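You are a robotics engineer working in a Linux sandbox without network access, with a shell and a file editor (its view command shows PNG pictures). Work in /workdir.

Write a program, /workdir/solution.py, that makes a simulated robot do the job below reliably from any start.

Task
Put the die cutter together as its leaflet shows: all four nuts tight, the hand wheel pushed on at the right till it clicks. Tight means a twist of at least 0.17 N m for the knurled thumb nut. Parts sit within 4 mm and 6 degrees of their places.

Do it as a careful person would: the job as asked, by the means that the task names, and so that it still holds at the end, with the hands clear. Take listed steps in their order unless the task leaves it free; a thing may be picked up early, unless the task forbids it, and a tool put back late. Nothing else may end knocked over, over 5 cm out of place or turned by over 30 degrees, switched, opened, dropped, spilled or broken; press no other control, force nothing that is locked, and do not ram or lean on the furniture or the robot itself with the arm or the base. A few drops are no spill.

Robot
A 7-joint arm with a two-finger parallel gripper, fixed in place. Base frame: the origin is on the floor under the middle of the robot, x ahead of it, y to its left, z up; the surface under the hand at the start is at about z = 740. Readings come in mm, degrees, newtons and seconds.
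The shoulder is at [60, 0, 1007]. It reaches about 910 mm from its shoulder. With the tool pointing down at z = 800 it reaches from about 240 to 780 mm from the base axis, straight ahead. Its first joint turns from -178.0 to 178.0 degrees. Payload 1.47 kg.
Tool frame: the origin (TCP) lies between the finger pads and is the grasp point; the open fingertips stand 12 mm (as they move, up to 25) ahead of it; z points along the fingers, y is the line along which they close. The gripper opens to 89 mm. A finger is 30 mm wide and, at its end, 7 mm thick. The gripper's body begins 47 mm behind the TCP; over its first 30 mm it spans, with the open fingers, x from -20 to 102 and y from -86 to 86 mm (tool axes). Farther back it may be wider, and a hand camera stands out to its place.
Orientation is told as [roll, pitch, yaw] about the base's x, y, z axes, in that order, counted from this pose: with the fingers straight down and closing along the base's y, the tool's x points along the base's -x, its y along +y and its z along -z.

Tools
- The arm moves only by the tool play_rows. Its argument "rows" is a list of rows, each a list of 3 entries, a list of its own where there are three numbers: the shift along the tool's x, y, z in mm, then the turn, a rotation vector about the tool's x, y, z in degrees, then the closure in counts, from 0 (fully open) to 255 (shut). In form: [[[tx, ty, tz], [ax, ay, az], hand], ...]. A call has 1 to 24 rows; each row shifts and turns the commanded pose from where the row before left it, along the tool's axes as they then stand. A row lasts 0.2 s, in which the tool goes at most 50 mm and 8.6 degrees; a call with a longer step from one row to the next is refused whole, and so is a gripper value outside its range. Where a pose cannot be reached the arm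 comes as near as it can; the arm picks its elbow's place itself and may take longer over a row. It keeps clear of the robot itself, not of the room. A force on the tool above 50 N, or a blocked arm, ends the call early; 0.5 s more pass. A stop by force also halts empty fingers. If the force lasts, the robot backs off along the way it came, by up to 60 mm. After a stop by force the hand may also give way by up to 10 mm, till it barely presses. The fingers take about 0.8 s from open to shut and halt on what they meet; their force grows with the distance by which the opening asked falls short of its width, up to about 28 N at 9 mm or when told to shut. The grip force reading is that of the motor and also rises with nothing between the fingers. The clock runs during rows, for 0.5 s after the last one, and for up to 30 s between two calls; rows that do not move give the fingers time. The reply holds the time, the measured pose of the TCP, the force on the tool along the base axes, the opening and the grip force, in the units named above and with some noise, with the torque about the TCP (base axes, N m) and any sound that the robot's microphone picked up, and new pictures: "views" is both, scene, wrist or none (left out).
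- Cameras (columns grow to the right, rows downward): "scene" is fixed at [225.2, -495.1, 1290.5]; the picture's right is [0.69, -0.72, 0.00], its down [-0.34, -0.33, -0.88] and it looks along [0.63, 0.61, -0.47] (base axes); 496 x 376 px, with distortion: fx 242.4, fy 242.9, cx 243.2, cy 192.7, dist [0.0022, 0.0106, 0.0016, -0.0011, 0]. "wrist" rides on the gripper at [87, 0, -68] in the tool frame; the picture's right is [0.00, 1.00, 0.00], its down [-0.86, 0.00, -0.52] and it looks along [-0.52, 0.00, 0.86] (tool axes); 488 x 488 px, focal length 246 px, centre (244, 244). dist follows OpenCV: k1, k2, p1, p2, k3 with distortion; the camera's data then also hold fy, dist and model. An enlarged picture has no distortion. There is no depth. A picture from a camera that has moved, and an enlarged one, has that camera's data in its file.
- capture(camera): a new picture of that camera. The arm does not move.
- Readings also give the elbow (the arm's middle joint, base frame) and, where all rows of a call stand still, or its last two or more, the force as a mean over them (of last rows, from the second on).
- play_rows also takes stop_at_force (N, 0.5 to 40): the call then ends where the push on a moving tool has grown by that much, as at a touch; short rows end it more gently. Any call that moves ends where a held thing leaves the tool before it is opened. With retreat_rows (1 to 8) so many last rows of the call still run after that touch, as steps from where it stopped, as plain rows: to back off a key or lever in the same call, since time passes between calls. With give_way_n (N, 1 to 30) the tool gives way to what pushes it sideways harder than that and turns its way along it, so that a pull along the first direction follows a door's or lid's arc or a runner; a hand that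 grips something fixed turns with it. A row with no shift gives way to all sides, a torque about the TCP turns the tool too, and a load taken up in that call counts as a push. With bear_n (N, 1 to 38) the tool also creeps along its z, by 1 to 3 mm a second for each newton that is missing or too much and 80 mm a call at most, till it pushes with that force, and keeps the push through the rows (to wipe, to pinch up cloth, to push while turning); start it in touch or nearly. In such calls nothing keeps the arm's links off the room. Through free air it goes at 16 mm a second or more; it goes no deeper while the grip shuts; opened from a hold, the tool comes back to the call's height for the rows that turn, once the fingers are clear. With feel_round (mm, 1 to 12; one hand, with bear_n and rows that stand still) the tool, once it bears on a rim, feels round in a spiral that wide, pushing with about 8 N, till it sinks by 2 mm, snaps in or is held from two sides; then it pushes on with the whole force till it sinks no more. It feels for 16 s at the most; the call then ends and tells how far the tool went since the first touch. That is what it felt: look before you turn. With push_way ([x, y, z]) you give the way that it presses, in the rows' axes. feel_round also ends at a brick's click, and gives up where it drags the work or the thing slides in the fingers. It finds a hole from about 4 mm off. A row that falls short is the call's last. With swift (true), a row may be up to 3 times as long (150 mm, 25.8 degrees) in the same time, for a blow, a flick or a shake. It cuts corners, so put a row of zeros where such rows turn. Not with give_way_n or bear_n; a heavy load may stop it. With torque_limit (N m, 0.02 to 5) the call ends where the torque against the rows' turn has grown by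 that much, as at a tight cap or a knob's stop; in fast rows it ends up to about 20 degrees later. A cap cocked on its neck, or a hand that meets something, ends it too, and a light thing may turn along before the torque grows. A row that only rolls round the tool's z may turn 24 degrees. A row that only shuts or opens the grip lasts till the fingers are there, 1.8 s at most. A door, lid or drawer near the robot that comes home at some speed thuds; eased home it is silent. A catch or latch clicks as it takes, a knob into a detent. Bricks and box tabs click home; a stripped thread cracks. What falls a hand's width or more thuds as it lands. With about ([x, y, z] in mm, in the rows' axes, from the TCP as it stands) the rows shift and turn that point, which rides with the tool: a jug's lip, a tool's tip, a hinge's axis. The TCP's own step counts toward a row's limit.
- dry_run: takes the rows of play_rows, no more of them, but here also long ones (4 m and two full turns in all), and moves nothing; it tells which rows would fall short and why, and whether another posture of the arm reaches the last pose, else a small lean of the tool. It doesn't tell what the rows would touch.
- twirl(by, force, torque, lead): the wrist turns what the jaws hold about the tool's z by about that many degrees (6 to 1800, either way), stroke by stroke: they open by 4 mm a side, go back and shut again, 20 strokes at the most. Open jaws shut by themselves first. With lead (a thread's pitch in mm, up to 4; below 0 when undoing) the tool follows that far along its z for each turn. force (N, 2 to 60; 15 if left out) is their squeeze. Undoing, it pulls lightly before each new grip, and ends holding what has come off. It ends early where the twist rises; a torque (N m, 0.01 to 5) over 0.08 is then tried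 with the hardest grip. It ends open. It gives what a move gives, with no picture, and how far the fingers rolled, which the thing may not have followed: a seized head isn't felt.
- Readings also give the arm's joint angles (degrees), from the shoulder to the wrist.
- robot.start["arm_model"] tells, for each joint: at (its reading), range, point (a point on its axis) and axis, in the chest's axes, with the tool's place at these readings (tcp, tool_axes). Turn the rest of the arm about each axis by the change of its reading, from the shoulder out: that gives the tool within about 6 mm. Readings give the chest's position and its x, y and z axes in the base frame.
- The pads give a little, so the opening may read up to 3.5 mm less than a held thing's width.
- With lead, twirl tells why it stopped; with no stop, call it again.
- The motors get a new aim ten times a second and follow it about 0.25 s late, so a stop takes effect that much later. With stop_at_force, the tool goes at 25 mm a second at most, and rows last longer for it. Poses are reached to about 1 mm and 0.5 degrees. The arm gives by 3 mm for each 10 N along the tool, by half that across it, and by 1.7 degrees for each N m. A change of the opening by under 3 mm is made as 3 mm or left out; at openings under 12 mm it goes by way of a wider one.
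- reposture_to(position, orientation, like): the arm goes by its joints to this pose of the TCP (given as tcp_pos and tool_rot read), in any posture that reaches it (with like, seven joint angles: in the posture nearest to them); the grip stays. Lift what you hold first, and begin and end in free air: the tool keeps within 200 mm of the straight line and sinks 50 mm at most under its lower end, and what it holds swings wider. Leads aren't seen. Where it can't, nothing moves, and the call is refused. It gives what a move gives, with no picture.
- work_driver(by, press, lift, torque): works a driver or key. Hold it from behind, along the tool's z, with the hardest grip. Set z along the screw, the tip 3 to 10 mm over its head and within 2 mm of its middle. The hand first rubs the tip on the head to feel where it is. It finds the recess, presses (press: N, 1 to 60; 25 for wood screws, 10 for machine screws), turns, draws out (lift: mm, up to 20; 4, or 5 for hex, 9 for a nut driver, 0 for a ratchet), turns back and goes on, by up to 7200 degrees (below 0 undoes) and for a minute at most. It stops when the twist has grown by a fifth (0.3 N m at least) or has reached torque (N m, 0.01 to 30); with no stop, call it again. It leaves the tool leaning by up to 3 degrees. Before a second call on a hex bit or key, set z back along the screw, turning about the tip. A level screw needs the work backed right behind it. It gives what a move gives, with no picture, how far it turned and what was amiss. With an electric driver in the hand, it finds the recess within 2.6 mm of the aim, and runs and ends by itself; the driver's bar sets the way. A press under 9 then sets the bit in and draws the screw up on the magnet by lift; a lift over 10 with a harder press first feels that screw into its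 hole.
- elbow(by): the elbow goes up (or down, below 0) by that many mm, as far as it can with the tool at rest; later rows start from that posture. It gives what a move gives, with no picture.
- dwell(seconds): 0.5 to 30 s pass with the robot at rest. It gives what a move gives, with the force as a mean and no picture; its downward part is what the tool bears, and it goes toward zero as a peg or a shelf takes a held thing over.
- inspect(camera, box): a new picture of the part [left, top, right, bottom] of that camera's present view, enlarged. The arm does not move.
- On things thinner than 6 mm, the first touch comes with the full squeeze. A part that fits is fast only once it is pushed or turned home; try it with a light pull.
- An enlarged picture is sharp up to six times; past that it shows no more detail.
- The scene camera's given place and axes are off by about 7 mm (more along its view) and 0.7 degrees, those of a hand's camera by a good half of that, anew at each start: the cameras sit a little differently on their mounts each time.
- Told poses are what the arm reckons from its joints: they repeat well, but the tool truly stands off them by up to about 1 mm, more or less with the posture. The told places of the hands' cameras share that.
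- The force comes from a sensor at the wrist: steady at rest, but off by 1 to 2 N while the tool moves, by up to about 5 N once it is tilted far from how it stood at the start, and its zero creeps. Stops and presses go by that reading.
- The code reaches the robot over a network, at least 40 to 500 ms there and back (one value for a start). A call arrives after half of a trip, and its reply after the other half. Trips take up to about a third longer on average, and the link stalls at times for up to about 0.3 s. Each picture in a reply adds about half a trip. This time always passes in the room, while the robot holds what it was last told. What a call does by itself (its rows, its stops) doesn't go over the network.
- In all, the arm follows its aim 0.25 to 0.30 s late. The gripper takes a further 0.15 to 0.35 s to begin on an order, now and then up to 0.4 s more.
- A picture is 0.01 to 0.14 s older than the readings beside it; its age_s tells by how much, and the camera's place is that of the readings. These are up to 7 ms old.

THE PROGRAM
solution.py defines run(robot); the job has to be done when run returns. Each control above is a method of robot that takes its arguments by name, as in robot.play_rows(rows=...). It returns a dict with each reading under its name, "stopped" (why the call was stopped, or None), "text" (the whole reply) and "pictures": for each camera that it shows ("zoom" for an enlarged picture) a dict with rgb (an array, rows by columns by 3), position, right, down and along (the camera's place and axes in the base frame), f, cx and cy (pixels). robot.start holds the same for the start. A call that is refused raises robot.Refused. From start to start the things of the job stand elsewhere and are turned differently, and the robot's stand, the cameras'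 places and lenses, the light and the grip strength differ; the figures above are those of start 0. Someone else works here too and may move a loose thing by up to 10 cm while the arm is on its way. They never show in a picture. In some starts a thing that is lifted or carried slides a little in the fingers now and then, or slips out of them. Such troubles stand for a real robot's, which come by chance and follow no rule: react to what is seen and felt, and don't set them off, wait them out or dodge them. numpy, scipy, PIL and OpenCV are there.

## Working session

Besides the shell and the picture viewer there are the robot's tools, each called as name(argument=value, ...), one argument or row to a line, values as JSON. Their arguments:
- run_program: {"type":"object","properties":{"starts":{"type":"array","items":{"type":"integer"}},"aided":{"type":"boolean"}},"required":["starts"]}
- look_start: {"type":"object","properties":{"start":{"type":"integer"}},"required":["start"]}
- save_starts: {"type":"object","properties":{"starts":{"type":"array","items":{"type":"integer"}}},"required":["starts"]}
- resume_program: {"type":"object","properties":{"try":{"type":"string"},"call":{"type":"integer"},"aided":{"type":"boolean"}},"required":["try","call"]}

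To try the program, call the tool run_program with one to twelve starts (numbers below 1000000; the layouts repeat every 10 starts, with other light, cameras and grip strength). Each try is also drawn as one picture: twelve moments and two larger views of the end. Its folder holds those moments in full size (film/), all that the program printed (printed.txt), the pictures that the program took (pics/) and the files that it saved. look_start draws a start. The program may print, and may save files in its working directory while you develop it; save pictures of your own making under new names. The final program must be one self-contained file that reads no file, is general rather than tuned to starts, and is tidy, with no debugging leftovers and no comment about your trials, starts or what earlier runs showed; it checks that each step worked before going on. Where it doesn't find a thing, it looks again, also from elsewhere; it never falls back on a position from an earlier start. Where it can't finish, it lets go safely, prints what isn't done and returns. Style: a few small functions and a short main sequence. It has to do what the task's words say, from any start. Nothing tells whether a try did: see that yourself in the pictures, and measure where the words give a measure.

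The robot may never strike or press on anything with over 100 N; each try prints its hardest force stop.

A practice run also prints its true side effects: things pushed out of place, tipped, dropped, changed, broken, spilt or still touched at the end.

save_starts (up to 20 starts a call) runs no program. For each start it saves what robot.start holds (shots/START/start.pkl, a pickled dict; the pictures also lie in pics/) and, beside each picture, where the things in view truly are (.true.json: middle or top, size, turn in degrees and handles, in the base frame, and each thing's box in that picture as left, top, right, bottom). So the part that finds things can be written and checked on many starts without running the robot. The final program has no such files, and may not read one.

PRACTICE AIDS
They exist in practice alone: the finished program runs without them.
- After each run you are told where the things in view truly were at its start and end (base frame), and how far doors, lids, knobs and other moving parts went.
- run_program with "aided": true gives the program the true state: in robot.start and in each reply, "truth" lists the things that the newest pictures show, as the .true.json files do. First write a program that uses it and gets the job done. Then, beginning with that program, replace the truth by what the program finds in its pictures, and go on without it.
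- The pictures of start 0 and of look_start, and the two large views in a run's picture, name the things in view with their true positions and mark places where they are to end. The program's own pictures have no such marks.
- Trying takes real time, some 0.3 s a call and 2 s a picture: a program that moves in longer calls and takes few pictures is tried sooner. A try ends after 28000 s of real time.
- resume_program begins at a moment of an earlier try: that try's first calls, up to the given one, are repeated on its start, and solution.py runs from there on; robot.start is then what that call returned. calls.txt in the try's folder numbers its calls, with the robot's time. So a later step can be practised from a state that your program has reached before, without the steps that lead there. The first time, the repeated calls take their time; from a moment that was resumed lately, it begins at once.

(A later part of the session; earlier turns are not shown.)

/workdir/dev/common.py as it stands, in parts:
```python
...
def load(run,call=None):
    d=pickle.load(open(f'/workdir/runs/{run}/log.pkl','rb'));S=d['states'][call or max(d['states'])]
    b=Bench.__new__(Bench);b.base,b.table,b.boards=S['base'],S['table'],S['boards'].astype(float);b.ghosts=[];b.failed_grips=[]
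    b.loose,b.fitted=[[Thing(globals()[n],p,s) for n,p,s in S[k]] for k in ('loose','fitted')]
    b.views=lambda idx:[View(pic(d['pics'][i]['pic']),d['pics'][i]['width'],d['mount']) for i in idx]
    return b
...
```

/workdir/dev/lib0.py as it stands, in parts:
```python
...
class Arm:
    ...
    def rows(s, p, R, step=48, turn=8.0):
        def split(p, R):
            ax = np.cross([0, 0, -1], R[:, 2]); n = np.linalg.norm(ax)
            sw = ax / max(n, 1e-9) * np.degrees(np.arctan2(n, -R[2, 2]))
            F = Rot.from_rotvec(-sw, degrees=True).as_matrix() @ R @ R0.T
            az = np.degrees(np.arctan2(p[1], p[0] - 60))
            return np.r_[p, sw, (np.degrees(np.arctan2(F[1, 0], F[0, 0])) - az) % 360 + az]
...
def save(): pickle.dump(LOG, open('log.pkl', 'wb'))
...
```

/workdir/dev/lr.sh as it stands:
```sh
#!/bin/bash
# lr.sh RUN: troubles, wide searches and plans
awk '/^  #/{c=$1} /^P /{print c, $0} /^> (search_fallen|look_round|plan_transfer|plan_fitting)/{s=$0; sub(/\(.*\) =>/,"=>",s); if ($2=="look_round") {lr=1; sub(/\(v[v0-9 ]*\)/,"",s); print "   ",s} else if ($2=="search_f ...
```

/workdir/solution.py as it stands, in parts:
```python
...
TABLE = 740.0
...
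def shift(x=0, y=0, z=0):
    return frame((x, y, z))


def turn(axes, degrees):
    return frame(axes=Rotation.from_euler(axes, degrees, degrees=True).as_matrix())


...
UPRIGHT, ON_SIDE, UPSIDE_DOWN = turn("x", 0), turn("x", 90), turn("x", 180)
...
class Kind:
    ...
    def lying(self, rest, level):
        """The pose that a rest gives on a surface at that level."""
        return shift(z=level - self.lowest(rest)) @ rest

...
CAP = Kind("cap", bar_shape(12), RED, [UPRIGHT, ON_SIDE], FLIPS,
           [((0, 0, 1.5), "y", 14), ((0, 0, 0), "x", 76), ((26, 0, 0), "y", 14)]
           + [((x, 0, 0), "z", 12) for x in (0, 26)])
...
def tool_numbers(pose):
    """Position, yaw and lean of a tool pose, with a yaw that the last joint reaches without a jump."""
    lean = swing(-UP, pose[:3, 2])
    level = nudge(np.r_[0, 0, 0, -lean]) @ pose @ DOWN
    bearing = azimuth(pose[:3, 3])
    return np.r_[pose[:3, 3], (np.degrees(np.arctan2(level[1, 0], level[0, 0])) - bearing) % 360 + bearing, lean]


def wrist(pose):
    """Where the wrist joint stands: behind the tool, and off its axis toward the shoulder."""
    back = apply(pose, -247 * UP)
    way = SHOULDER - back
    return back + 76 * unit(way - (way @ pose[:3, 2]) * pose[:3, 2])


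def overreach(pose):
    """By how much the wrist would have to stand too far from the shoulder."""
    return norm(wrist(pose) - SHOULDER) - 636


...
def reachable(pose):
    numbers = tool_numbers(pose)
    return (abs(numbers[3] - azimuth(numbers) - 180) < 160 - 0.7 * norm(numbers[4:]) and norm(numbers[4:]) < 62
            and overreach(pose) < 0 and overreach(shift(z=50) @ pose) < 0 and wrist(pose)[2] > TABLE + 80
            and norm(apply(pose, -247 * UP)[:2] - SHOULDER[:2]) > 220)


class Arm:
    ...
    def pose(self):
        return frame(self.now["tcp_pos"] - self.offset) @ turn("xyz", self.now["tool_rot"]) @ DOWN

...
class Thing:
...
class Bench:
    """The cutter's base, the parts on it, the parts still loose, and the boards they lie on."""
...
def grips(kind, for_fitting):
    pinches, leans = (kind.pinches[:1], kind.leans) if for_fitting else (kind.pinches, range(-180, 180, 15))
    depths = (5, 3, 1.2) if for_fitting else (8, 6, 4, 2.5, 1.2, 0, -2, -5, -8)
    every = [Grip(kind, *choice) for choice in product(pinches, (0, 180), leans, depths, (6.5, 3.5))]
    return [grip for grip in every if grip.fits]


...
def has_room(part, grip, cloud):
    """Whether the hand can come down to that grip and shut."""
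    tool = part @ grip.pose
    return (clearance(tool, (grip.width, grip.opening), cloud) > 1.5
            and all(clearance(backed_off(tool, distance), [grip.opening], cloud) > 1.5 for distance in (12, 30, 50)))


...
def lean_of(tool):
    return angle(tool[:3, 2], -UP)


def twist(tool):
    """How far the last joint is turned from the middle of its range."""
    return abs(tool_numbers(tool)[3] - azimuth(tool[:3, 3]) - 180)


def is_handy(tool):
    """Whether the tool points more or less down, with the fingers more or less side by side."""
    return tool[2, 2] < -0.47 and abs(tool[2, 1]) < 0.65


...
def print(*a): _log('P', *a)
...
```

```bash
cd /workdir && bash dev/rep.sh 024; bash dev/lr.sh 024_start109 | head -30; python dev/build.py final; wc -l solution.py; awk 'length>120' solution.py | wc -l; sed -n '/^# -.* what the cam/,/^# -.* moving/p' solution.py | head -5; cat src/4_vision.py src/5_search.py
```

```text
== 024_start109 = state 1253 15 grip 28.1
  #519 P Trying again: the short block slipped out of the fingers.
  #708 P Trying again: the cap slipped out of the fingers.
  #751 P Trying again: the cap slipped out of the fingers.
 > search => short block[576 150 761 0 4 0]s0.26 cpu7
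 > search_fallen => short block[549 162 763 86 -12 0]s0.31 cpu139
 > look_round => (short block[551 162 758 -96 16 178]s0.16 ) cpu147
 > plan_transfer => (grip(w76 b9 [0 15 12 180 75 90 ]) [774 139 747 89 -0 -90] [360 180 747 90 0 31]) cpu15
#519 P the short block slipped out of the fingers.
 > search => short block[406 92 748 91 0 -164]s0.83 cpu5
 > look_round => (short block[406 92 748 90 -0 -164]s0.84 ) cpu5
 > plan_transfer => (grip(w76 b7 [0 15 23 180 45 90 ]) [406 92 748 90 -0 -164] [360 180 758 0 0 31 ]) cpu1
#708 P the cap slipped out of the fingers.
 > search => cap[366 166 746 -0 -0 66]s0.89 cpu1
 > look_round => (cap[366 166 746 0 0 66]s0.91 ) cpu2
 > plan_fitting => (grip(w14 b9 [0 -0 21 180 0 -0 ]) [366 166 746 0 0 66] None) cpu0
#751 P the cap slipped out of the fingers.
 > search => cap[313 188 746 1 0 93]s0.86 cpu2
 > look_round => (cap[313 188 746 -0 -0 -86]s0.94 ) cpu3
 > plan_fitting => (grip(w14 b9 [0 -0 21 180 0 -0 ]) [313 188 746 0 0 93] None) cpu0
1400 solution.py
0


# ------------------------------------------------------------------ seeing

CAMERA = frame((86.7, 0, -67.55)) @ turn("y", -31.16) @ turn("z", 90)


class View:
    """A picture of the wrist camera, with the hand that stands in it."""

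    def __init__(self, picture, width, mount):
        axes = Rotation.from_matrix(np.column_stack([picture[k] for k in ("right", "down", "along")]))
        self.told = frame(picture["position"], axes.as_matrix())
        self.camera = self.told @ mount
        self.focal, self.centre = picture["f"], np.array([picture["cx"], picture["cy"]]) - 0.5
        self.image = cv2.GaussianBlur(np.ascontiguousarray(picture["rgb"], np.uint8), (0, 0), 0.8)
        self.fingers = fingers_shape(round(width)), self.told @ inv(CAMERA)

    @property
    def eye(self):
        return self.camera[:3, 3]

    def project(self, points):
        local = self.camera[:3, :3].T @ points.reshape(-1, 3).T - (self.eye @ self.camera[:3, :3])[:, None]
        pixels = self.centre[:, None] + self.focal * local[:2] / np.maximum(local[2], 1)
        return np.stack(pixels, -1).reshape(*points.shape[:-1], 2)

    def colours(self, points):
        """The colours at a two-dimensional array of points."""
        return cv2.remap(self.image, self.project(points).astype(np.float32), None, cv2.INTER_LINEAR,
                         borderMode=cv2.BORDER_REPLICATE).astype(np.float32)

    def shows(self, points, others=()):
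        """Which points are in the picture and behind neither the hand nor the other things."""
        pixels = self.project(points)
        shown = ((pixels > 3) & (pixels < np.array(self.image.shape[1::-1]) - 4)).all(1)
        shown &= pixels[:, 1] < self.centre[1] + 0.76 * self.focal
        for shape, pose in self.fingers, *others:
            back = inv(pose)
            shown[shown] = ~shape.hides(apply(back, points[shown]), apply(back, self.eye), 0.7)
        return shown


def find_edges(view, shape, pose, reach, others):
    """For points of a shape's outline: their normals, the offset to the edge seen, its clearness."""
    rows = shape.outline(apply(inv(pose), view.eye))
    points, ways = apply(pose, rows[:, :3]), rows[:, 3:] @ pose[:3, :3].T
    normals = np.cross(ways, unit(points - view.eye))
    keep = view.shows(points, others) & (norm(normals, axis=1) > 0.2)
    points, ways, normals = points[keep], ways[keep], unit(normals[keep])
    if not len(points):
        return points, normals, np.zeros(0), np.zeros(0)
    step = 0.7 * norm(points.mean(0) - view.eye) / view.focal
    offsets = np.arange(-int(reach / step) - 3, int(reach / step) + 4) * step
    across = points[:, None] + normals[:, None] * offsets[:, None]
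    profile = sum(view.colours(across + ways[:, None] * k * step) for k in (-3, -1.5, 0, 1.5, 3)) / 5
    slope = np.sqrt(np.square(profile[:, 2:] - profile[:, :-2]) @ np.ones(3)) / (profile[:, 1:-1] @ np.ones(3) / 3 + 40)
    before, middle, after = slope[:, :-2], slope[:, 1:-1], slope[:, 2:]
    merit = ((middle >= before) & (middle > after)) * np.sqrt(middle) * np.exp(-(offsets[2:-2] / reach) ** 2)
    best = np.arange(len(points)), merit.argmax(1)
    a, b, c = before[best], middle[best], after[best]
    offset = offsets[2:-2][best[1]] + step * np.clip((a - c) / np.minimum(2 * (a - 2 * b + c), -1e-9), -0.5, 0.5)
    return points, normals, offset, np.clip((b - 0.02) / 0.05, 0, 1) * (merit[best] > 0)


def pull(pose, points, normals):
    """How far the points move along their normals for a small nudge of the pose."""
    return np.hstack([normals @ pose[:3, :3], np.radians(np.cross(points - pose[:3, 3], normals)) @ pose[:3, :3]])


def fit(views, shape, guess, spread, reaches=(4, 3, 2, 1.5, 1, 1), others=()):
    """The pose whose outline lies best on the edges seen; spread tells how far off the guess may be."""
    pose, firmness = guess, 1 / np.square(spread)
    for reach in reaches:
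        points, normals, offset, clearness = map(np.concatenate, zip(*[
            find_edges(view, shape, pose, reach, others) for view in views]))
        slopes = pull(pose, points, normals)
        weighted = slopes.T * clearness / (1 + (2.5 * offset / reach) ** 2)
        pose = pose @ nudge(np.linalg.solve(weighted @ slopes + np.diag(firmness),
                                            weighted @ offset + firmness * difference(pose, guess)))
    return pose


def support(views, shape, pose, others=()):
    """The share of the outline that lies on an edge; edges of a rare direction count for more."""
    hits, total = 0, 3
    for view in views:
        _, normals, offset, clearness = find_edges(view, shape, pose, 1.5, others)
        slack = 0.4 + 0.5 * norm(pose[:3, 3] - view.eye) / view.focal
        bins = np.round(np.arctan2(*(normals @ view.camera[:3, :2]).T) / np.pi * 8).astype(int) % 8
        weights = np.bincount(bins)[bins] ** -0.4
        hits, total = hits + weights @ (clearness * (np.abs(offset) < slack)), total + weights.sum()
    return hits / total


def calibrate(views, base):
    """The base's pose and the camera's true place on its mount, from views of the base."""
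    mount = np.eye(4)
    firmness = np.diag([0, 0, 1e6, 1e6, 1e6, 0, 0.05, 0.05, 0.05, 1, 1, 1])
    for reach in (12, 12, 10, 10, 8, 8, 6, 5, 4, 3, 3, 2, 2, 1.5, 1.5, 1, 1):
        normal, push = firmness.copy(), np.zeros(12)
        for view in views:
            points, normals, offset, clearness = find_edges(view, BASE, base, reach, ())
            slopes = np.hstack([pull(base, points, normals), -pull(view.camera, points, normals)])
            weighted = slopes.T * clearness / (1 + (2.5 * offset / reach) ** 2)
            normal, push = normal + weighted @ slopes, push + weighted @ offset
        change = np.linalg.solve(normal, push)
        base, mount = base @ nudge(change[:6]), mount @ nudge(change[6:])
        for view in views:
            view.camera = view.told @ mount
    return base, mount


def tints(colours, table):
    """Redness, blueness and lightness of colours, measured against the colour of the table."""
    red, green, blue = np.moveaxis(np.log((colours + 8) / (table + 8)), -1, 0)
    return red - green, blue - green + 1.3 * (red - green), green


def painted(tint, paint):
    return np.all([(low < value) & (value < high) for value, (low, high) in zip(tint, paint)], 0)


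def edge_layers(image):
    """For eight directions, how clearly a sharp edge runs that way near each pixel."""
    light = np.log(image + 30)
    fine, coarse = cv2.GaussianBlur(light, (0, 0), 0.6), cv2.GaussianBlur(light, (0, 0), 2.5)
    dx, dy = np.gradient(fine - 0.9 * coarse, axis=(0, 1))
    wave = np.sum((dx + 1j * dy) ** 2, 2)
    clear = np.clip((np.sqrt(np.abs(wave)) - 0.012) / 0.03, 0, 1)
    layers = [clear * np.maximum(-np.cos(np.angle(wave) - k * np.pi / 4), 0) ** 2 for k in range(8)]
    layers = cv2.blur(np.dstack(layers).astype(np.float32), (4, 4))
    return 1.5 * layers - 0.8 * layers.mean(2, keepdims=True)


class Relief:
    """Edges and paints of several views, laid over each other level by level on a 2 mm grid."""

    def __init__(self, views, low, high, table, others):
        self.cells = grid(*[np.arange(a - 80, b + 80, 2) for a, b in zip(low, high)])
        self.sheets, self.levels = [], {}
        for view in views:
            radius = 1.3 * (view.eye[2] - TABLE)
            first = np.maximum(self.cells[0, 0], view.eye[:2] - radius)
            last = np.minimum(self.cells[-1, -1], view.eye[:2] + radius)
            if (last - first).min() < 20:
                continue
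            points = grid(*map(np.arange, first, last), [760])[:, :, 0]
            image, points = view.colours(points), points[::2, ::2]
            shown = view.shows(points.reshape(-1, 3), others).reshape(points.shape[:2])
            shown = ndimage.binary_erosion(shown & (norm(points[..., :2] - view.eye[:2], axis=2) < radius))
            tint = tints(image[::2, ::2], table)
            layers = np.dstack([edge_layers(image)[::2, ::2], *[painted(tint, p) for p in PAINTS], shown])
            self.sheets.append((view.eye, first, ((layers * 120 + 60) * shown[..., None]).round().astype(np.uint8)))

    def level(self, z):
        """The layers of all views, averaged on the plane at height z; 60 stands for 0 and 180 for 1."""
        z = 4 * round(z / 4)
        if z not in self.levels:
            total = np.zeros((*self.cells.shape[:2], 9 + len(PAINTS)), np.uint16)
            for eye, first, layers in self.sheets:
                where = (eye[:2] + (self.cells - eye[:2]) * (eye[2] - 760) / (eye[2] - z) - first) / 2
                total += cv2.remap(layers, where[..., ::-1].astype(np.float32), None, cv2.INTER_LINEAR)
            count = total[..., -1] / 180 + 0.3
            self.levels[z] = [((total[..., k] + 18) / count).round().astype(np.uint8) for k in range(8 + len(PAINTS))]
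        return self.levels[z]

    def painted(self, paint, z):
        """The share of the views that show that paint on the plane at height z."""
        return self.level(z)[8 + PAINTS.index(paint)] / 120 - 0.5

    def mean(self, points, layer):
        """The mean of a layer at those points, for every shift of the points over the grid."""
        rows, columns = np.array(self.cells.shape[:2]) - 80
        total = np.zeros((rows, columns), np.float32)
        for (i, j), z in zip(np.round(points[:, :2] / 2).astype(int).clip(-40, 40) + 40, points[:, 2]):
            cv2.accumulate(self.level(z)[layer][i:i + rows, j:j + columns], total)
        return total / (120 * len(points)) - 0.5

    def match(self, kind, pose, levels):
        """How well a part in that pose fits, for each of those lifts and every shift over the grid."""
        rows = kind.shape.outline(apply(inv(pose), 1e5 * UP))
        ways = rows[:, 3:] @ pose[:3, :3].T
        flat = np.flatnonzero(np.abs(ways[:, 2]) < 0.8)
        flat = flat[::1 + len(flat) // 90]
        bins = np.round(np.arctan2(ways[flat, 1], ways[flat, 0]) / np.pi * 8).astype(int) % 8
        weights = (np.bincount(bins) ** 0.6).astype(np.float32)
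        points, inside = apply(pose, rows[flat, :3]), apply(pose, body_points(kind)[:15])
        edges = [sum(weights[k] * self.mean(points[bins == k] + z * UP, k) for k in set(bins)) for z in levels]
        paint = [self.mean(inside + z * UP, 8 + PAINTS.index(kind.paint)) for z in levels]
        return edges * np.sqrt(np.maximum(paint, 0)) / weights.sum()

    def guesses(self, kind, rests, levels):
        """Likely poses for a kind of part, the likeliest first."""
        found = []
        for rest in rests:
            poses = [turn("z", yaw) @ kind.lying(rest, 0) for yaw in range(0, kind.period(rest), 9)]
            best, choice, weight = 0, 0, plausibility(kind, rest)
            for k, pose in enumerate(poses):
                score = self.match(kind, pose, levels)
                best, choice = np.maximum(score, best), np.where(score > best, k, choice)
            for n, i, j in np.argwhere((best == ndimage.maximum_filter(best, (1, 7, 7))) & (best > 0.07)):
                pose = shift(*self.cells[i + 40, j + 40], levels[n]) @ poses[choice[n, i, j]]
                found.append((best[n, i, j] * weight, pose))
        return [pose for _, pose in sorted(found, key=lambda entry: -entry[0])]


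def plausibility(kind, pose):
    """Parts mostly stand the right way up."""
    return 1.0 if kind.tilt(pose) < 20 else 0.93


@cache
def body_points(kind):
    """Some points just inside the part."""
    skin = kind.shape.skin()
    points = grid(*map(spaced, skin.min(0) + 2, skin.max(0) - 2, [3] * 3)).reshape(-1, 3)
    return np.random.default_rng(0).permutation(points[kind.shape.distance(points) < -1.5])[:60]


def likeness(views, kind, pose, table, others):
    """From 0 to 1: how well edges and paint bear out that the part lies there."""
    points = apply(pose, body_points(kind))
    paint = np.concatenate([painted(tints(view.colours(points[None])[0], table), kind.paint)[view.shows(points, others)]
                            for view in views])
    return support(views, kind.shape, pose, others) * min(1, 2 * paint.sum() / (len(paint) + 1))
```

run_program(
  starts=[40,41,42,43,44,45,46,47,48,49],
)

```text
start 40: the program ran to its end; ended at 2056 s after 918 calls; force stops 0; side effects: none; picture: runs/025_start40/film.png
truly, at the start (base frame, mm): tall bearing block middle [717.0, 44.0, 763.0], turned 137.0 degrees; tall bearing block middle [707.0, -41.0, 763.0], turned -48.0 degrees; short bearing block middle [582.0, 503.0, 758.0], turned 83.0 degrees; short bearing block middle [391.0, 95.0, 758.0], turned -34.0 degrees; bearing cap middle [641.0, 382.0, 754.0], turned 143.0 degrees; bearing cap middle [342.0, 358.0, 746.0], turned -148.0 degrees; cutting plate middle [701.0, 204.0, 759.0], turned -89.0 degrees; top bridge middle [748.0, 298.0, 761.0], turned -175.0 degrees; black drive roller middle [667.0, -180.0, 762.0], turned -1.0 degrees; steel top roller middle [732.0, -174.0, 762.0], turned -1.0 degrees; hand wheel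 middle [595.0, -182.0, 775.0], turned -73.0 degrees; knurled thumb nut middle [398.0, 3.0, 747.0], turned -134.0 degrees; knurled thumb nut middle [421.0, -127.0, 747.0], turned -94.0 degrees; knurled thumb nut middle [525.0, -202.0, 755.0], turned 89.0 degrees; knurled thumb nut middle [462.0, -156.0, 747.0], turned -12.0 degrees; title plaque middle [559.0, -385.0, 752.0], turned -90.0 degrees
truly, at the end (base frame, mm): tall bearing block middle [565.0, 72.0, 775.0], turned 90.0 degrees; tall bearing block middle [565.0, -11.0, 775.0], turned -90.0 degrees; short bearing block middle [565.0, 71.0, 816.0], turned 89.0 degrees; short bearing block middle [565.0, -10.0, 816.0], turned -90.0 degrees; bearing cap middle [565.0, 71.0, 841.0], turned 90.0 degrees; bearing cap middle [564.0, -10.0, 841.0], turned 90.0 degrees; cutting plate middle [565.0, 30.0, 809.0], turned -90.0 degrees; top bridge middle [564.0, 31.0, 860.0], turned 90.0 degrees; black drive roller middle [565.0, 25.0, 792.0], turned 0.0 degrees; steel top roller middle [565.0, 32.0, 829.0], turned 180.0 degrees; hand wheel middle [564.0, -35.0, 792.0], turned 0.0 degrees; knurled thumb nut middle [538.0, 71.0, 859.0], turned 169.0 degrees; knurled thumb nut middle [592.0, -11.0, 859.0], turned -91.0 degrees; knurled thumb nut middle [538.0, -11.0, 859.0], turned 95.0 degrees; knurled thumb nut middle [592.0, 71.0, 859.0], turned -62.0 degrees; narrow parts board middle [632.0, -182.0, 745.0], turned -91.0 degrees
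Trying again: the cap is no longer where it was.
Trying again: the bridge slipped out of the fingers.

start 41: the program ran to its end; ended at 1381 s after 759 calls; force stops 0; side effects: none; picture: runs/025_start41/film.png
truly, at the start (base frame, mm): tall bearing block middle [405.0, -161.0, 763.0], turned -78.0 degrees; tall bearing block middle [371.0, 166.0, 763.0], turned 120.0 degrees; short bearing block middle [775.0, -54.0, 758.0], turned -158.0 degrees; short bearing block middle [571.0, 298.0, 766.0], turned 37.0 degrees; bearing cap middle [766.0, 38.0, 746.0], turned 144.0 degrees; bearing cap middle [669.0, 397.0, 752.0], turned 30.0 degrees; cutting plate middle [735.0, 170.0, 759.0], turned -90.0 degrees; top bridge middle [828.0, 307.0, 760.0], turned -21.0 degrees; black drive roller middle [720.0, -220.0, 762.0], turned -6.0 degrees; steel top roller middle [785.0, -219.0, 762.0], turned -6.0 degrees; hand wheel middle [648.0, -214.0, 775.0], turned -79.0 degrees; knurled thumb nut middle [492.0, -34.0, 747.0], turned 43.0 degrees; knurled thumb nut middle [442.0, -232.0, 747.0], turned 128.0 degrees; knurled thumb nut middle [454.0, -310.0, 747.0], turned -55.0 degrees; knurled thumb nut middle [552.0, -286.0, 755.0], turned 152.0 degrees
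truly, at the end (base frame, mm): tall bearing block middle [615.0, 22.0, 775.0], turned 90.0 degrees; short bearing block middle [615.0, 21.0, 816.0], turned -90.0 degrees; short bearing block middle [615.0, -61.0, 816.0], turned 90.0 degrees; bearing cap middle [615.0, 21.0, 841.0], turned 90.0 degrees; bearing cap middle [750.0, 456.0, 746.0], turned 59.0 degrees; cutting plate middle [615.0, -20.0, 809.0], turned -90.0 degrees; top bridge middle [828.0, 307.0, 760.0], turned -21.0 degrees; steel top roller middle [615.0, -21.0, 829.0], turned 180.0 degrees; hand wheel middle [647.0, -214.0, 775.0], turned -78.0 degrees; knurled thumb nut middle [492.0, -34.0, 747.0], turned 43.0 degrees; knurled thumb nut middle [442.0, -232.0, 747.0], turned 128.0 degrees; narrow parts board middle [685.0, -218.0, 745.0], turned -96.0 degrees; wide parts board middle [675.0, 245.0, 748.0], turned -90.0 degrees
Trying again: the cap is no longer where it was.
Trying again: the cap cannot be reached.
Trying again: the cap cannot be reached.
Trying again: the cap cannot be reached.
Trying again: the cap cannot be reached.
Trying again: the cap cannot be reached.
Trying again: the cap cannot be reached.
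Trying again: the cap cannot be reached.
Trying again: the cap cannot be reached.
Trying again: the cap cannot be reached.
Trying again: the cap cannot be reached.
Trying again: the cap cannot be reached.
Giving up: the cap could not be fitted. Not fitted: cap, bridge, nut, nut, nut, nut, hand wheel.

start 42: the program ran to its end; ended at 2401 s after 974 calls; force stops 0; side effects: none; picture: runs/025_start42/film.png
truly, at the start (base frame, mm): tall bearing block middle [487.0, -1.0, 763.0], turned 15.0 degrees; tall bearing block middle [650.0, -8.0, 753.0], turned -84.0 degrees; short bearing block middle [613.0, 530.0, 758.0], turned -94.0 degrees; short bearing block middle [630.0, 185.0, 751.0], turned -90.0 degrees; bearing cap middle [739.0, 94.0, 746.0], turned -170.0 degrees; bearing cap middle [464.0, 119.0, 746.0], turned -48.0 degrees; cutting plate middle [729.0, 271.0, 759.0], turned -90.0 degrees; top bridge middle [780.0, 379.0, 761.0], turned -147.0 degrees; black drive roller middle [709.0, -122.0, 762.0], turned 0.0 degrees; steel top roller middle [774.0, -115.0, 762.0], turned 0.0 degrees; hand wheel middle [637.0, -125.0, 775.0], turned -72.0 degrees; knurled thumb nut middle [545.0, -21.0, 747.0], turned 147.0 degrees; knurled thumb nut middle [484.0, -136.0, 747.0], turned 165.0 degrees; knurled thumb nut middle [447.0, -200.0, 747.0], turned -172.0 degrees; knurled thumb nut middle [529.0, -249.0, 747.0], turned -1.0 degrees
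truly, at the end (base frame, mm): tall bearing block middle [615.0, 121.0, 775.0], turned 90.0 degrees; tall bearing block middle [615.0, 40.0, 775.0], turned 90.0 degrees; short bearing block middle [615.0, 121.0, 816.0], turned -90.0 degrees; short bearing block middle [615.0, 40.0, 816.0], turned 90.0 degrees; bearing cap middle [614.0, 121.0, 841.0], turned -90.0 degrees; bearing cap middle [615.0, 39.0, 841.0], turned -90.0 degrees; cutting plate middle [616.0, 80.0, 809.0], turned -90.0 degrees; top bridge middle [615.0, 80.0, 860.0], turned 90.0 degrees; black drive roller middle [615.0, 74.0, 792.0], turned 0.0 degrees; steel top roller middle [616.0, 80.0, 829.0], turned 0.0 degrees; hand wheel middle [615.0, 14.0, 792.0], turned 0.0 degrees; knurled thumb nut middle [588.0, 39.0, 859.0], turned 54.0 degrees; knurled thumb nut middle [642.0, 121.0, 859.0], turned 111.0 degrees; knurled thumb nut middle [642.0, 39.0, 859.0], turned 117.0 degrees; knurled thumb nut middle [588.0, 121.0, 859.0], turned 79.0 degrees; narrow parts board middle [675.0, -125.0, 745.0], turned -90.0 degrees

start 43: the program ran to its end; ended at 2077 s after 875 calls; force stops 0; side effects: none; picture: runs/025_start43/film.png
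truly, at the start (base frame, mm): tall bearing block middle [436.0, -32.0, 763.0], turned 100.0 degrees; tall bearing block middle [478.0, 161.0, 763.0], turned 103.0 degrees; short bearing block middle [547.0, 364.0, 766.0], turned 112.0 degrees; short bearing block middle [461.0, 481.0, 758.0], turned 3.0 degrees; bearing cap middle [661.0, 373.0, 754.0], turned 106.0 degrees; bearing cap middle [701.0, 188.0, 751.0], turned -159.0 degrees; cutting plate middle [735.0, 270.0, 759.0], turned -90.0 degrees; top bridge middle [815.0, 367.0, 761.0], turned -14.0 degrees; black drive roller middle [717.0, -168.0, 762.0], turned -8.0 degrees; steel top roller middle [782.0, -170.0, 762.0], turned -8.0 degrees; hand wheel middle [645.0, -160.0, 775.0], turned -81.0 degrees; knurled thumb nut middle [586.0, -87.0, 755.0], turned 82.0 degrees; knurled thumb nut middle [566.0, -131.0, 755.0], turned 137.0 degrees; knurled thumb nut middle [413.0, -101.0, 747.0], turned 106.0 degrees; knurled thumb nut middle [545.0, -240.0, 750.0], turned 4.0 degrees
truly, at the end (base frame, mm): tall bearing block middle [615.0, 121.0, 775.0], turned 90.0 degrees; short bearing block middle [615.0, 39.0, 816.0], turned 90.0 degrees; short bearing block middle [615.0, 122.0, 816.0], turned -90.0 degrees; bearing cap middle [615.0, 121.0, 841.0], turned 90.0 degrees; cutting plate middle [614.0, 80.0, 809.0], turned -90.0 degrees; top bridge middle [614.0, 80.0, 860.0], turned -90.0 degrees; black drive roller middle [615.0, 74.0, 792.0], turned 0.0 degrees; steel top roller middle [616.0, 81.0, 829.0], turned 0.0 degrees; knurled thumb nut middle [642.0, 39.0, 859.0], turned -7.0 degrees; knurled thumb nut middle [588.0, 121.0, 859.0], turned 54.0 degrees; knurled thumb nut middle [588.0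, 39.0, 859.0], turned 55.0 degrees; knurled thumb nut middle [642.0, 121.0, 859.0], turned 21.0 degrees; narrow parts board middle [682.0, -165.0, 745.0], turned -98.0 degrees
Trying again: the cap is no longer where it was.

start 44: the program ran to its end; ended at 1970 s after 805 calls; force stops 0; side effects: none; picture: runs/025_start44/film.png
truly, at the start (base frame, mm): tall bearing block middle [652.0, -148.0, 763.0], turned -64.0 degrees; tall bearing block middle [664.0, 236.0, 771.0], turned 43.0 degrees; short bearing block middle [517.0, 403.0, 758.0], turned 32.0 degrees; short bearing block middle [746.0, -101.0, 758.0], turned 9.0 degrees; bearing cap middle [674.0, 329.0, 754.0], turned 9.0 degrees; bearing cap middle [524.0, 182.0, 754.0], turned 33.0 degrees; cutting plate middle [701.0, 119.0, 759.0], turned -89.0 degrees; top bridge middle [769.0, 294.0, 761.0], turned 58.0 degrees; black drive roller middle [674.0, -295.0, 762.0], turned -2.0 degrees; steel top roller middle [739.0, -290.0, 762.0], turned -2.0 degrees; hand wheel middle [602.0, -295.0, 775.0], turned -74.0 degrees; knurled thumb nut middle [503.0, -178.0, 747.0], turned 148.0 degrees; knurled thumb nut middle [404.0, -227.0, 747.0], turned -25.0 degrees; knurled thumb nut middle [460.0, -257.0, 747.0], turned -146.0 degrees; knurled thumb nut middle [506.0, -327.0, 755.0], turned 59.0 degrees
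truly, at the end (base frame, mm): tall bearing block middle [565.0, -111.0, 775.0], turned -89.0 degrees; tall bearing block middle [565.0, -29.0, 775.0], turned 90.0 degrees; short bearing block middle [565.0, -110.0, 816.0], turned -90.0 degrees; short bearing block middle [565.0, -29.0, 816.0], turned 90.0 degrees; bearing cap middle [565.0, -29.0, 841.0], turned -90.0 degrees; bearing cap middle [565.0, -111.0, 841.0], turned 90.0 degrees; cutting plate middle [566.0, -69.0, 809.0], turned -90.0 degrees; top bridge middle [565.0, -70.0, 860.0], turned 90.0 degrees; black drive roller middle [565.0, -75.0, 792.0], turned 0.0 degrees; steel top roller middle [565.0, -70.0, 829.0], turned 180.0 degrees; knurled thumb nut middle [592.0, -29.0, 859.0], turned -119.0 degrees; knurled thumb nut middle [538.0, -29.0, 859.0], turned -35.0 degrees; knurled thumb nut middle [538.0, -111.0, 859.0], turned -119.0 degrees; knurled thumb nut middle [592.0, -111.0, 859.0], turned 78.0 degrees; wide parts board middle [640.0, 193.0, 748.0], turned -89.0 degrees

start 45: the program ran to its end; ended at 2198 s after 893 calls; force stops 0; side effects: none; picture: runs/025_start45/film.png
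truly, at the start (base frame, mm): tall bearing block middle [560.0, 256.0, 771.0], turned -97.0 degrees; tall bearing block middle [663.0, 80.0, 747.0], turned -93.0 degrees; short bearing block middle [411.0, 58.0, 758.0], turned -71.0 degrees; short bearing block middle [344.0, 120.0, 758.0], turned 177.0 degrees; bearing cap middle [603.0, 328.0, 754.0], turned -167.0 degrees; bearing cap middle [501.0, 367.0, 754.0], turned 113.0 degrees; cutting plate middle [677.0, 168.0, 759.0], turned -93.0 degrees; top bridge middle [698.0, 280.0, 761.0], turned 28.0 degrees; black drive roller middle [674.0, -243.0, 762.0], turned 1.0 degrees; steel top roller middle [739.0, -234.0, 762.0], turned 1.0 degrees; hand wheel middle [602.0, -247.0, 775.0], turned -71.0 degrees; knurled thumb nut middle [516.0, -214.0, 755.0], turned 5.0 degrees; knurled thumb nut middle [383.0, -224.0, 747.0], turned 61.0 degrees; knurled thumb nut middle [544.0, -287.0, 755.0], turned 149.0 degrees; knurled thumb nut middle [314.0, -202.0, 747.0], turned -5.0 degrees
truly, at the end (base frame, mm): tall bearing block middle [565.0, -60.0, 775.0], turned -90.0 degrees; tall bearing block middle [565.0, 21.0, 775.0], turned 90.0 degrees; short bearing block middle [566.0, -60.0, 816.0], turned -90.0 degrees; short bearing block middle [566.0, 22.0, 816.0], turned 90.0 degrees; bearing cap middle [564.0, 21.0, 841.0], turned 90.0 degrees; bearing cap middle [564.0, -61.0, 841.0], turned 90.0 degrees; cutting plate middle [566.0, -20.0, 809.0], turned -90.0 degrees; top bridge middle [566.0, -20.0, 860.0], turned 90.0 degrees; black drive roller middle [565.0, -26.0, 792.0], turned 0.0 degrees; steel top roller middle [566.0, -21.0, 829.0], turned 180.0 degrees; hand wheel middle [565.0, -86.0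, 792.0], turned 0.0 degrees; knurled thumb nut middle [592.0, -61.0, 859.0], turned 12.0 degrees; knurled thumb nut middle [538.0, 21.0, 859.0], turned 6.0 degrees; knurled thumb nut middle [538.0, -61.0, 859.0], turned -121.0 degrees; knurled thumb nut middle [592.0, 21.0, 859.0], turned -28.0 degrees; wide parts board middle [622.0, 246.0, 748.0], turned -93.0 degrees
Trying again: the fingers missed the nut.

start 46: the program ran to its end; ended at 2827 s after 1077 calls; force stops 0; side effects: none; picture: runs/025_start46/film.png
truly, at the start (base frame, mm): tall bearing block middle [683.0, 73.0, 763.0], turned 135.0 degrees; tall bearing block middle [693.0, 184.0, 763.0], turned 53.0 degrees; short bearing block middle [382.0, 283.0, 758.0], turned -93.0 degrees; short bearing block middle [369.0, 414.0, 758.0], turned 50.0 degrees; bearing cap middle [459.0, 381.0, 746.0], turned -107.0 degrees; bearing cap middle [464.0, 611.0, 746.0], turned 136.0 degrees; cutting plate middle [700.0, 321.0, 759.0], turned -89.0 degrees; top bridge middle [679.0, 514.0, 761.0], turned -77.0 degrees; black drive roller middle [677.0, -78.0, 762.0], turned -2.0 degrees; steel top roller middle [742.0, -73.0, 762.0], turned -2.0 degrees; hand wheel middle [605.0, -78.0, 775.0], turned -74.0 degrees; knurled thumb nut middle [399.0, 71.0, 747.0], turned -76.0 degrees; knurled thumb nut middle [563.0, -2.0, 755.0], turned 105.0 degrees; knurled thumb nut middle [407.0, -18.0, 747.0], turned 20.0 degrees; knurled thumb nut middle [451.0, -166.0, 747.0], turned -15.0 degrees
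truly, at the end (base frame, mm): tall bearing block middle [566.0, 90.0, 775.0], turned 90.0 degrees; tall bearing block middle [565.0, 171.0, 775.0], turned 90.0 degrees; short bearing block middle [565.0, 171.0, 816.0], turned -90.0 degrees; short bearing block middle [565.0, 90.0, 816.0], turned -90.0 degrees; bearing cap middle [564.0, 89.0, 841.0], turned -90.0 degrees; bearing cap middle [565.0, 172.0, 841.0], turned 90.0 degrees; cutting plate middle [565.0, 131.0, 809.0], turned -90.0 degrees; top bridge middle [565.0, 131.0, 860.0], turned -90.0 degrees; black drive roller middle [566.0, 125.0, 792.0], turned 0.0 degrees; hand wheel middle [566.0, 64.0, 792.0], turned 147.0 degrees; knurled thumb nut middle [592.0, 171.0, 859.0], turned 171.0 degrees; knurled thumb nut middle [592.0, 89.0, 859.0], turned -157.0 degrees; knurled thumb nut middle [538.0, 89.0, 859.0], turned 34.0 degrees; knurled thumb nut middle [538.0, 171.0, 859.0], turned 155.0 degrees; narrow parts board middle [642.0, -79.0, 745.0], turned -92.0 degrees; title plaque middle [559.0, -285.0, 752.0], turned -90.0 degrees
Trying again: the short block slipped out of the fingers.
Trying again: the cap is no longer where it was.
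Trying again: the nut slipped out of the fingers.
Trying again: the nut slipped out of the fingers.

start 47: the program ran to its end; ended at 2408 s after 990 calls; force stops 0; side effects: none; picture: runs/025_start47/film.png
truly, at the start (base frame, mm): tall bearing block middle [409.0, 130.0, 763.0], turned -56.0 degrees; tall bearing block middle [493.0, -133.0, 763.0], turned 56.0 degrees; short bearing block middle [769.0, -11.0, 758.0], turned -80.0 degrees; short bearing block middle [384.0, 304.0, 758.0], turned -28.0 degrees; bearing cap middle [602.0, 362.0, 754.0], turned -71.0 degrees; bearing cap middle [490.0, 140.0, 746.0], turned 145.0 degrees; cutting plate middle [752.0, 178.0, 759.0], turned -87.0 degrees; top bridge middle [812.0, 325.0, 761.0], turned -144.0 degrees; black drive roller middle [705.0, -268.0, 762.0], turned 0.0 degrees; steel top roller middle [770.0, -261.0, 762.0], turned 0.0 degrees; hand wheel middle [633.0, -270.0, 775.0], turned -73.0 degrees; knurled thumb nut middle [495.0, -29.0, 747.0], turned 94.0 degrees; knurled thumb nut middle [363.0, -131.0, 747.0], turned 129.0 degrees; knurled thumb nut middle [424.0, -166.0, 747.0], turned 138.0 degrees; knurled thumb nut middle [508.0, -287.0, 747.0], turned -71.0 degrees; wide parts board middle [688.0, 250.0, 748.0], turned -87.0 degrees
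truly, at the end (base frame, mm): tall bearing block middle [615.0, 21.0, 775.0], turned -90.0 degrees; tall bearing block middle [615.0, -61.0, 775.0], turned 89.0 degrees; short bearing block middle [615.0, 21.0, 816.0], turned -90.0 degrees; short bearing block middle [615.0, -60.0, 816.0], turned -90.0 degrees; bearing cap middle [615.0, 21.0, 841.0], turned -90.0 degrees; bearing cap middle [615.0, -61.0, 841.0], turned 90.0 degrees; cutting plate middle [615.0, -20.0, 809.0], turned -90.0 degrees; top bridge middle [616.0, -20.0, 860.0], turned -90.0 degrees; black drive roller middle [615.0, -26.0, 792.0], turned 0.0 degrees; steel top roller middle [615.0, -20.0, 829.0], turned -180.0 degrees; hand wheel middle [615.0, -86.0, 792.0], turned 0.0 degrees; knurled thumb nut middle [588.0, -61.0, 859.0], turned -100.0 degrees; knurled thumb nut middle [642.0, 21.0, 859.0], turned 81.0 degrees; knurled thumb nut middle [588.0, 21.0, 859.0], turned 114.0 degrees; knurled thumb nut middle [642.0, -61.0, 859.0], turned -15.0 degrees
Trying again: the tall block slipped out of the fingers.
Trying again: the short block slipped out of the fingers.
Trying again: the nut slipped out of the fingers.

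start 48: the program ran to its end; ended at 2101 s after 958 calls; force stops 0; side effects: none; picture: runs/025_start48/film.png
truly, at the start (base frame, mm): tall bearing block middle [445.0, 262.0, 763.0], turned -161.0 degrees; tall bearing block middle [745.0, 25.0, 763.0], turned -10.0 degrees; short bearing block middle [514.0, 353.0, 766.0], turned -164.0 degrees; short bearing block middle [666.0, 106.0, 758.0], turned 159.0 degrees; bearing cap middle [726.0, 449.0, 754.0], turned 143.0 degrees; bearing cap middle [604.0, 505.0, 746.0], turned 67.0 degrees; cutting plate middle [695.0, 244.0, 759.0], turned -88.0 degrees; top bridge middle [784.0, 347.0, 759.0], turned -87.0 degrees; black drive roller middle [659.0, -172.0, 762.0], turned 0.0 degrees; steel top roller middle [724.0, -165.0, 762.0], turned 0.0 degrees; hand wheel middle [587.0, -175.0, 775.0], turned -72.0 degrees; knurled thumb nut middle [463.0, 21.0, 747.0], turned 90.0 degrees; knurled thumb nut middle [502.0, -102.0, 755.0], turned -82.0 degrees; knurled thumb nut middle [376.0, -104.0, 747.0], turned -90.0 degrees; knurled thumb nut middle [441.0, -218.0, 747.0], turned -148.0 degrees; cream round bead middle [437.0, 681.0, 757.0], turned -90.0 degrees
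truly, at the end (base frame, mm): tall bearing block middle [565.0, 71.0, 775.0], turned 90.0 degrees; tall bearing block middle [565.0, -11.0, 775.0], turned -89.0 degrees; short bearing block middle [565.0, 70.0, 816.0], turned 90.0 degrees; short bearing block middle [565.0, -11.0, 816.0], turned 90.0 degrees; bearing cap middle [565.0, -10.0, 841.0], turned 90.0 degrees; bearing cap middle [565.0, 71.0, 841.0], turned 90.0 degrees; cutting plate middle [566.0, 30.0, 809.0], turned -90.0 degrees; top bridge middle [564.0, 31.0, 860.0], turned 90.0 degrees; black drive roller middle [565.0, 24.0, 792.0], turned 0.0 degrees; steel top roller middle [566.0, 31.0, 829.0], turned 180.0 degrees; hand wheel middle [565.0, -36.0, 792.0], turned 1.0 degrees; knurled thumb nut middle [592.0, 71.0, 859.0], turned 165.0 degrees; knurled thumb nut middle [538.0, -11.0, 859.0], turned -88.0 degrees; knurled thumb nut middle [592.0, -11.0, 859.0], turned -111.0 degrees; knurled thumb nut middle [538.0, 71.0, 859.0], turned -129.0 degrees; narrow parts board middle [625.0, -175.0, 745.0], turned -90.0 degrees
Trying again: the cap is no longer where it was.

start 49: the program ran to its end; ended at 2061 s after 879 calls; force stops 0; side effects: none; picture: runs/025_start49/film.png
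truly, at the start (base frame, mm): tall bearing block middle [706.0, 149.0, 763.0], turned 83.0 degrees; tall bearing block middle [680.0, 23.0, 763.0], turned 175.0 degrees; short bearing block middle [619.0, 182.0, 764.0], turned -22.0 degrees; short bearing block middle [445.0, 179.0, 758.0], turned 11.0 degrees; bearing cap middle [651.0, 424.0, 754.0], turned -172.0 degrees; bearing cap middle [750.0, 372.0, 754.0], turned 138.0 degrees; cutting plate middle [684.0, 267.0, 759.0], turned -90.0 degrees; top bridge middle [605.0, 548.0, 753.0], turned -56.0 degrees; black drive roller middle [673.0, -124.0, 762.0], turned -1.0 degrees; steel top roller middle [738.0, -118.0, 762.0], turned -1.0 degrees; hand wheel middle [601.0, -126.0, 775.0], turned -73.0 degrees; knurled thumb nut middle [362.0, 4.0, 747.0], turned 79.0 degrees; knurled thumb nut middle [532.0, -104.0, 755.0], turned 89.0 degrees; knurled thumb nut middle [465.0, -83.0, 747.0], turned 120.0 degrees; knurled thumb nut middle [447.0, -129.0, 747.0], turned -24.0 degrees; snap button middle [518.0, -370.0, 752.0], turned 90.0 degrees
truly, at the end (base frame, mm): tall bearing block middle [565.0, 121.0, 775.0], turned 90.0 degrees; tall bearing block middle [565.0, 38.0, 775.0], turned 90.0 degrees; short bearing block middle [565.0, 38.0, 816.0], turned -90.0 degrees; short bearing block middle [565.0, 122.0, 816.0], turned -90.0 degrees; bearing cap middle [565.0, 121.0, 841.0], turned -90.0 degrees; bearing cap middle [564.0, 38.0, 841.0], turned 90.0 degrees; cutting plate middle [565.0, 80.0, 809.0], turned -90.0 degrees; top bridge middle [566.0, 80.0, 860.0], turned -90.0 degrees; black drive roller middle [565.0, 74.0, 792.0], turned 0.0 degrees; steel top roller middle [566.0, 81.0,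 829.0], turned 180.0 degrees; hand wheel middle [565.0, 14.0, 792.0], turned 180.0 degrees; knurled thumb nut middle [538.0, 121.0, 859.0], turned -23.0 degrees; knurled thumb nut middle [592.0, 39.0, 859.0], turned 17.0 degrees; knurled thumb nut middle [538.0, 39.0, 859.0], turned 98.0 degrees; knurled thumb nut middle [592.0, 121.0, 859.0], turned -62.0 degrees; narrow parts board middle [637.0, -126.0, 745.0], turned -91.0 degrees
```

```bash
cd /workdir && ls runs/025_start43 runs/025_start43/pics | tail -8; python - <<'E'
from PIL import Image
import glob
ims=[]
for s in (43,44):
    f=Image.open(f'runs/025_start{s}/film.png').convert('RGB'); ims.append(f.crop((0,600,1280,1000)))
W=Image.new('RGB',(1280,800+420))
for i,m in enumerate(ims): W.paste(m,(0,400*i))
k=0
for s in (43,44):
    fs=sorted(glob.glob(f'runs/025_start{s}/pics/*.png'),key=lambda x:int(x.split('/')[-1].split('_')[0]))
    for f in fs[-5:-3]:
        W.paste(Image.open(f).convert('RGB').resize((320,320)),(320*k,800)); k+=1
W.crop((0,0,1280,1120)).save('tmp/m.png')
E
```

```text
930_zoom.json
930_zoom.png
933_zoom.json
933_zoom.png
936_zoom.json
936_zoom.png
939_zoom.json
939_zoom.png
```

View /workdir/tmp/m.png

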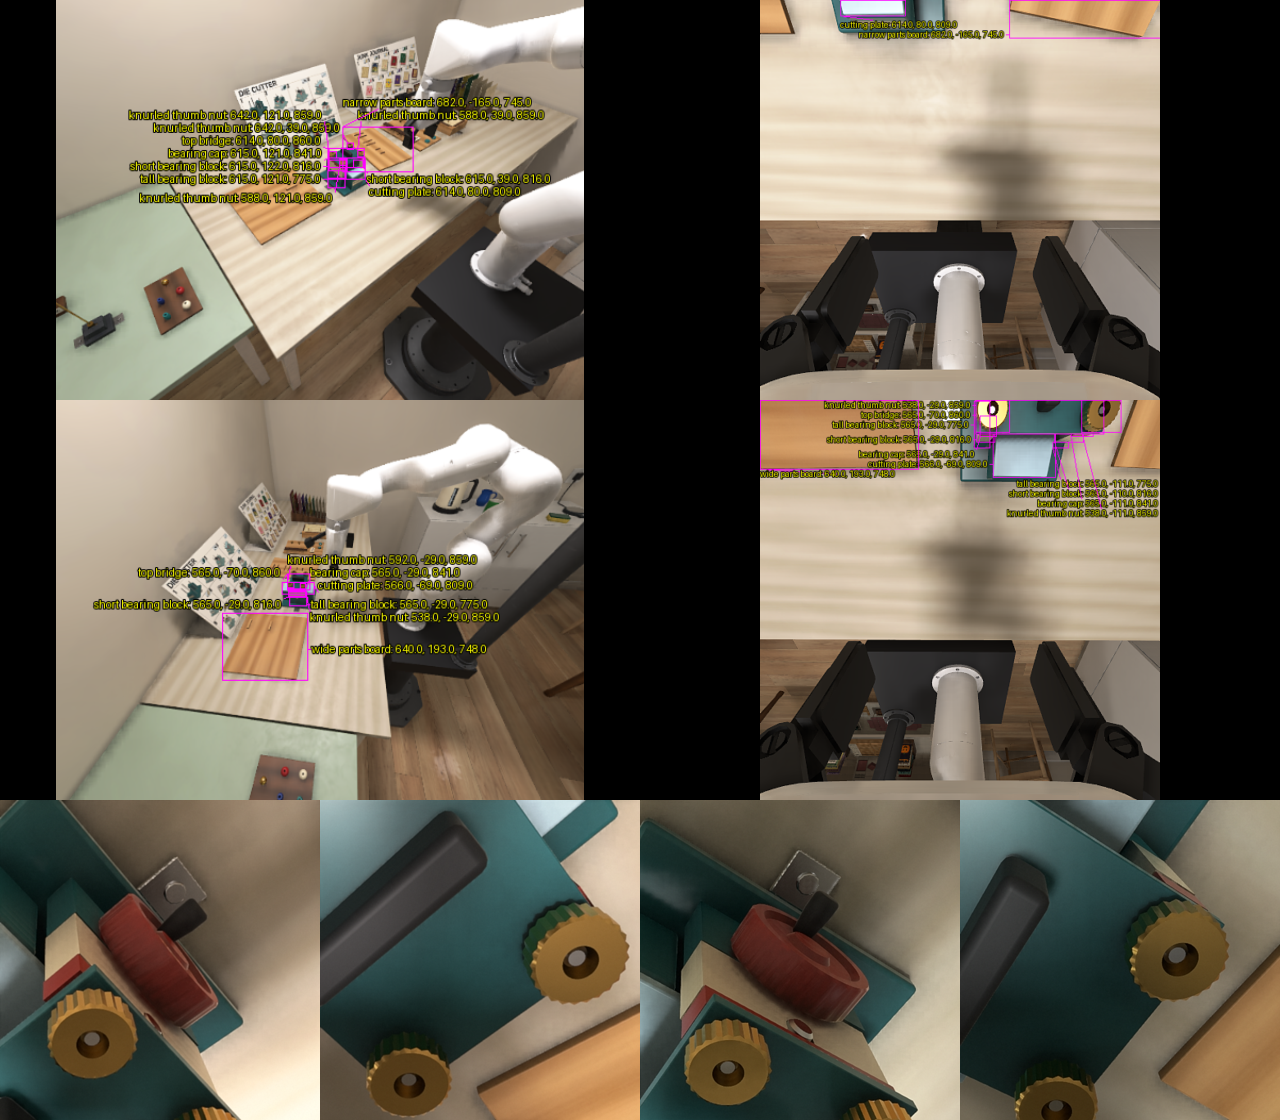

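```bash
cd /workdir && cp solution.py tmp/solution_025.py && cat > dev/t17.py <<'E'
exec(open('/workdir/dev/common.py').read())
d=pickle.load(open(f'tmp/stock0.pkl','rb'));B=Bench.__new__(Bench);B.base=d['base'];B.boards=d['boards'][:0];B.fitted=[];B.failed_grips=[];B.loose=[]
B.base=shift(615,-20,TABLE)
th=Thing(CAP,shift(750,456)@turn('z',59-90)@CAP.lying(UPRIGHT,TABLE))
cloud=B.cloud(th.place);rows=[]
for twin,g in product(CAP.twins,grips(CAP,False)):
    tool=th.pose@twin@g.pose
    if is_handy(tool) and has_room(th.pose@twin,g,cloud):
        n=tool_numbers(tool)
        rows.append((max(overreach(tool),overreach(shift(z=50)@tool)),g.width,g.bite,lean_of(tool),wrist(tool)[2],twist(tool),reachable(tool)))
for r in sorted(rows)[:14]: print(np.round(r,1))
E
python dev/t17.py
```

```text
[ 50.   14.    4.7  45.  940.4  67.6   0. ]
[ 50.   14.    4.7  45.  940.4  67.6   0. ]
[ 50.   14.    4.7  45.  940.4  67.6   0. ]
[ 50.   14.    4.7  45.  940.4  67.6   0. ]
[ 55.2  14.    6.5  45.  940.5  65.9   0. ]
[ 55.2  14.    6.5  45.  940.5  65.9   0. ]
[ 55.2  14.    6.5  45.  940.5  65.9   0. ]
[ 55.2  14.    6.5  45.  940.5  65.9   0. ]
[ 56.2  76.    5.6  15.  985.4  25.7   0. ]
[ 56.2  76.    5.6  15.  985.4  25.7   0. ]
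[ 56.2  76.    5.6  15.  985.4 154.3   0. ]
[ 56.2  76.    5.6  15.  985.4 154.3   0. ]
[ 56.2  76.    5.6  15.  985.4 154.3   0. ]
[ 56.2  76.    5.6  15.  985.4 154.3   0. ]
```

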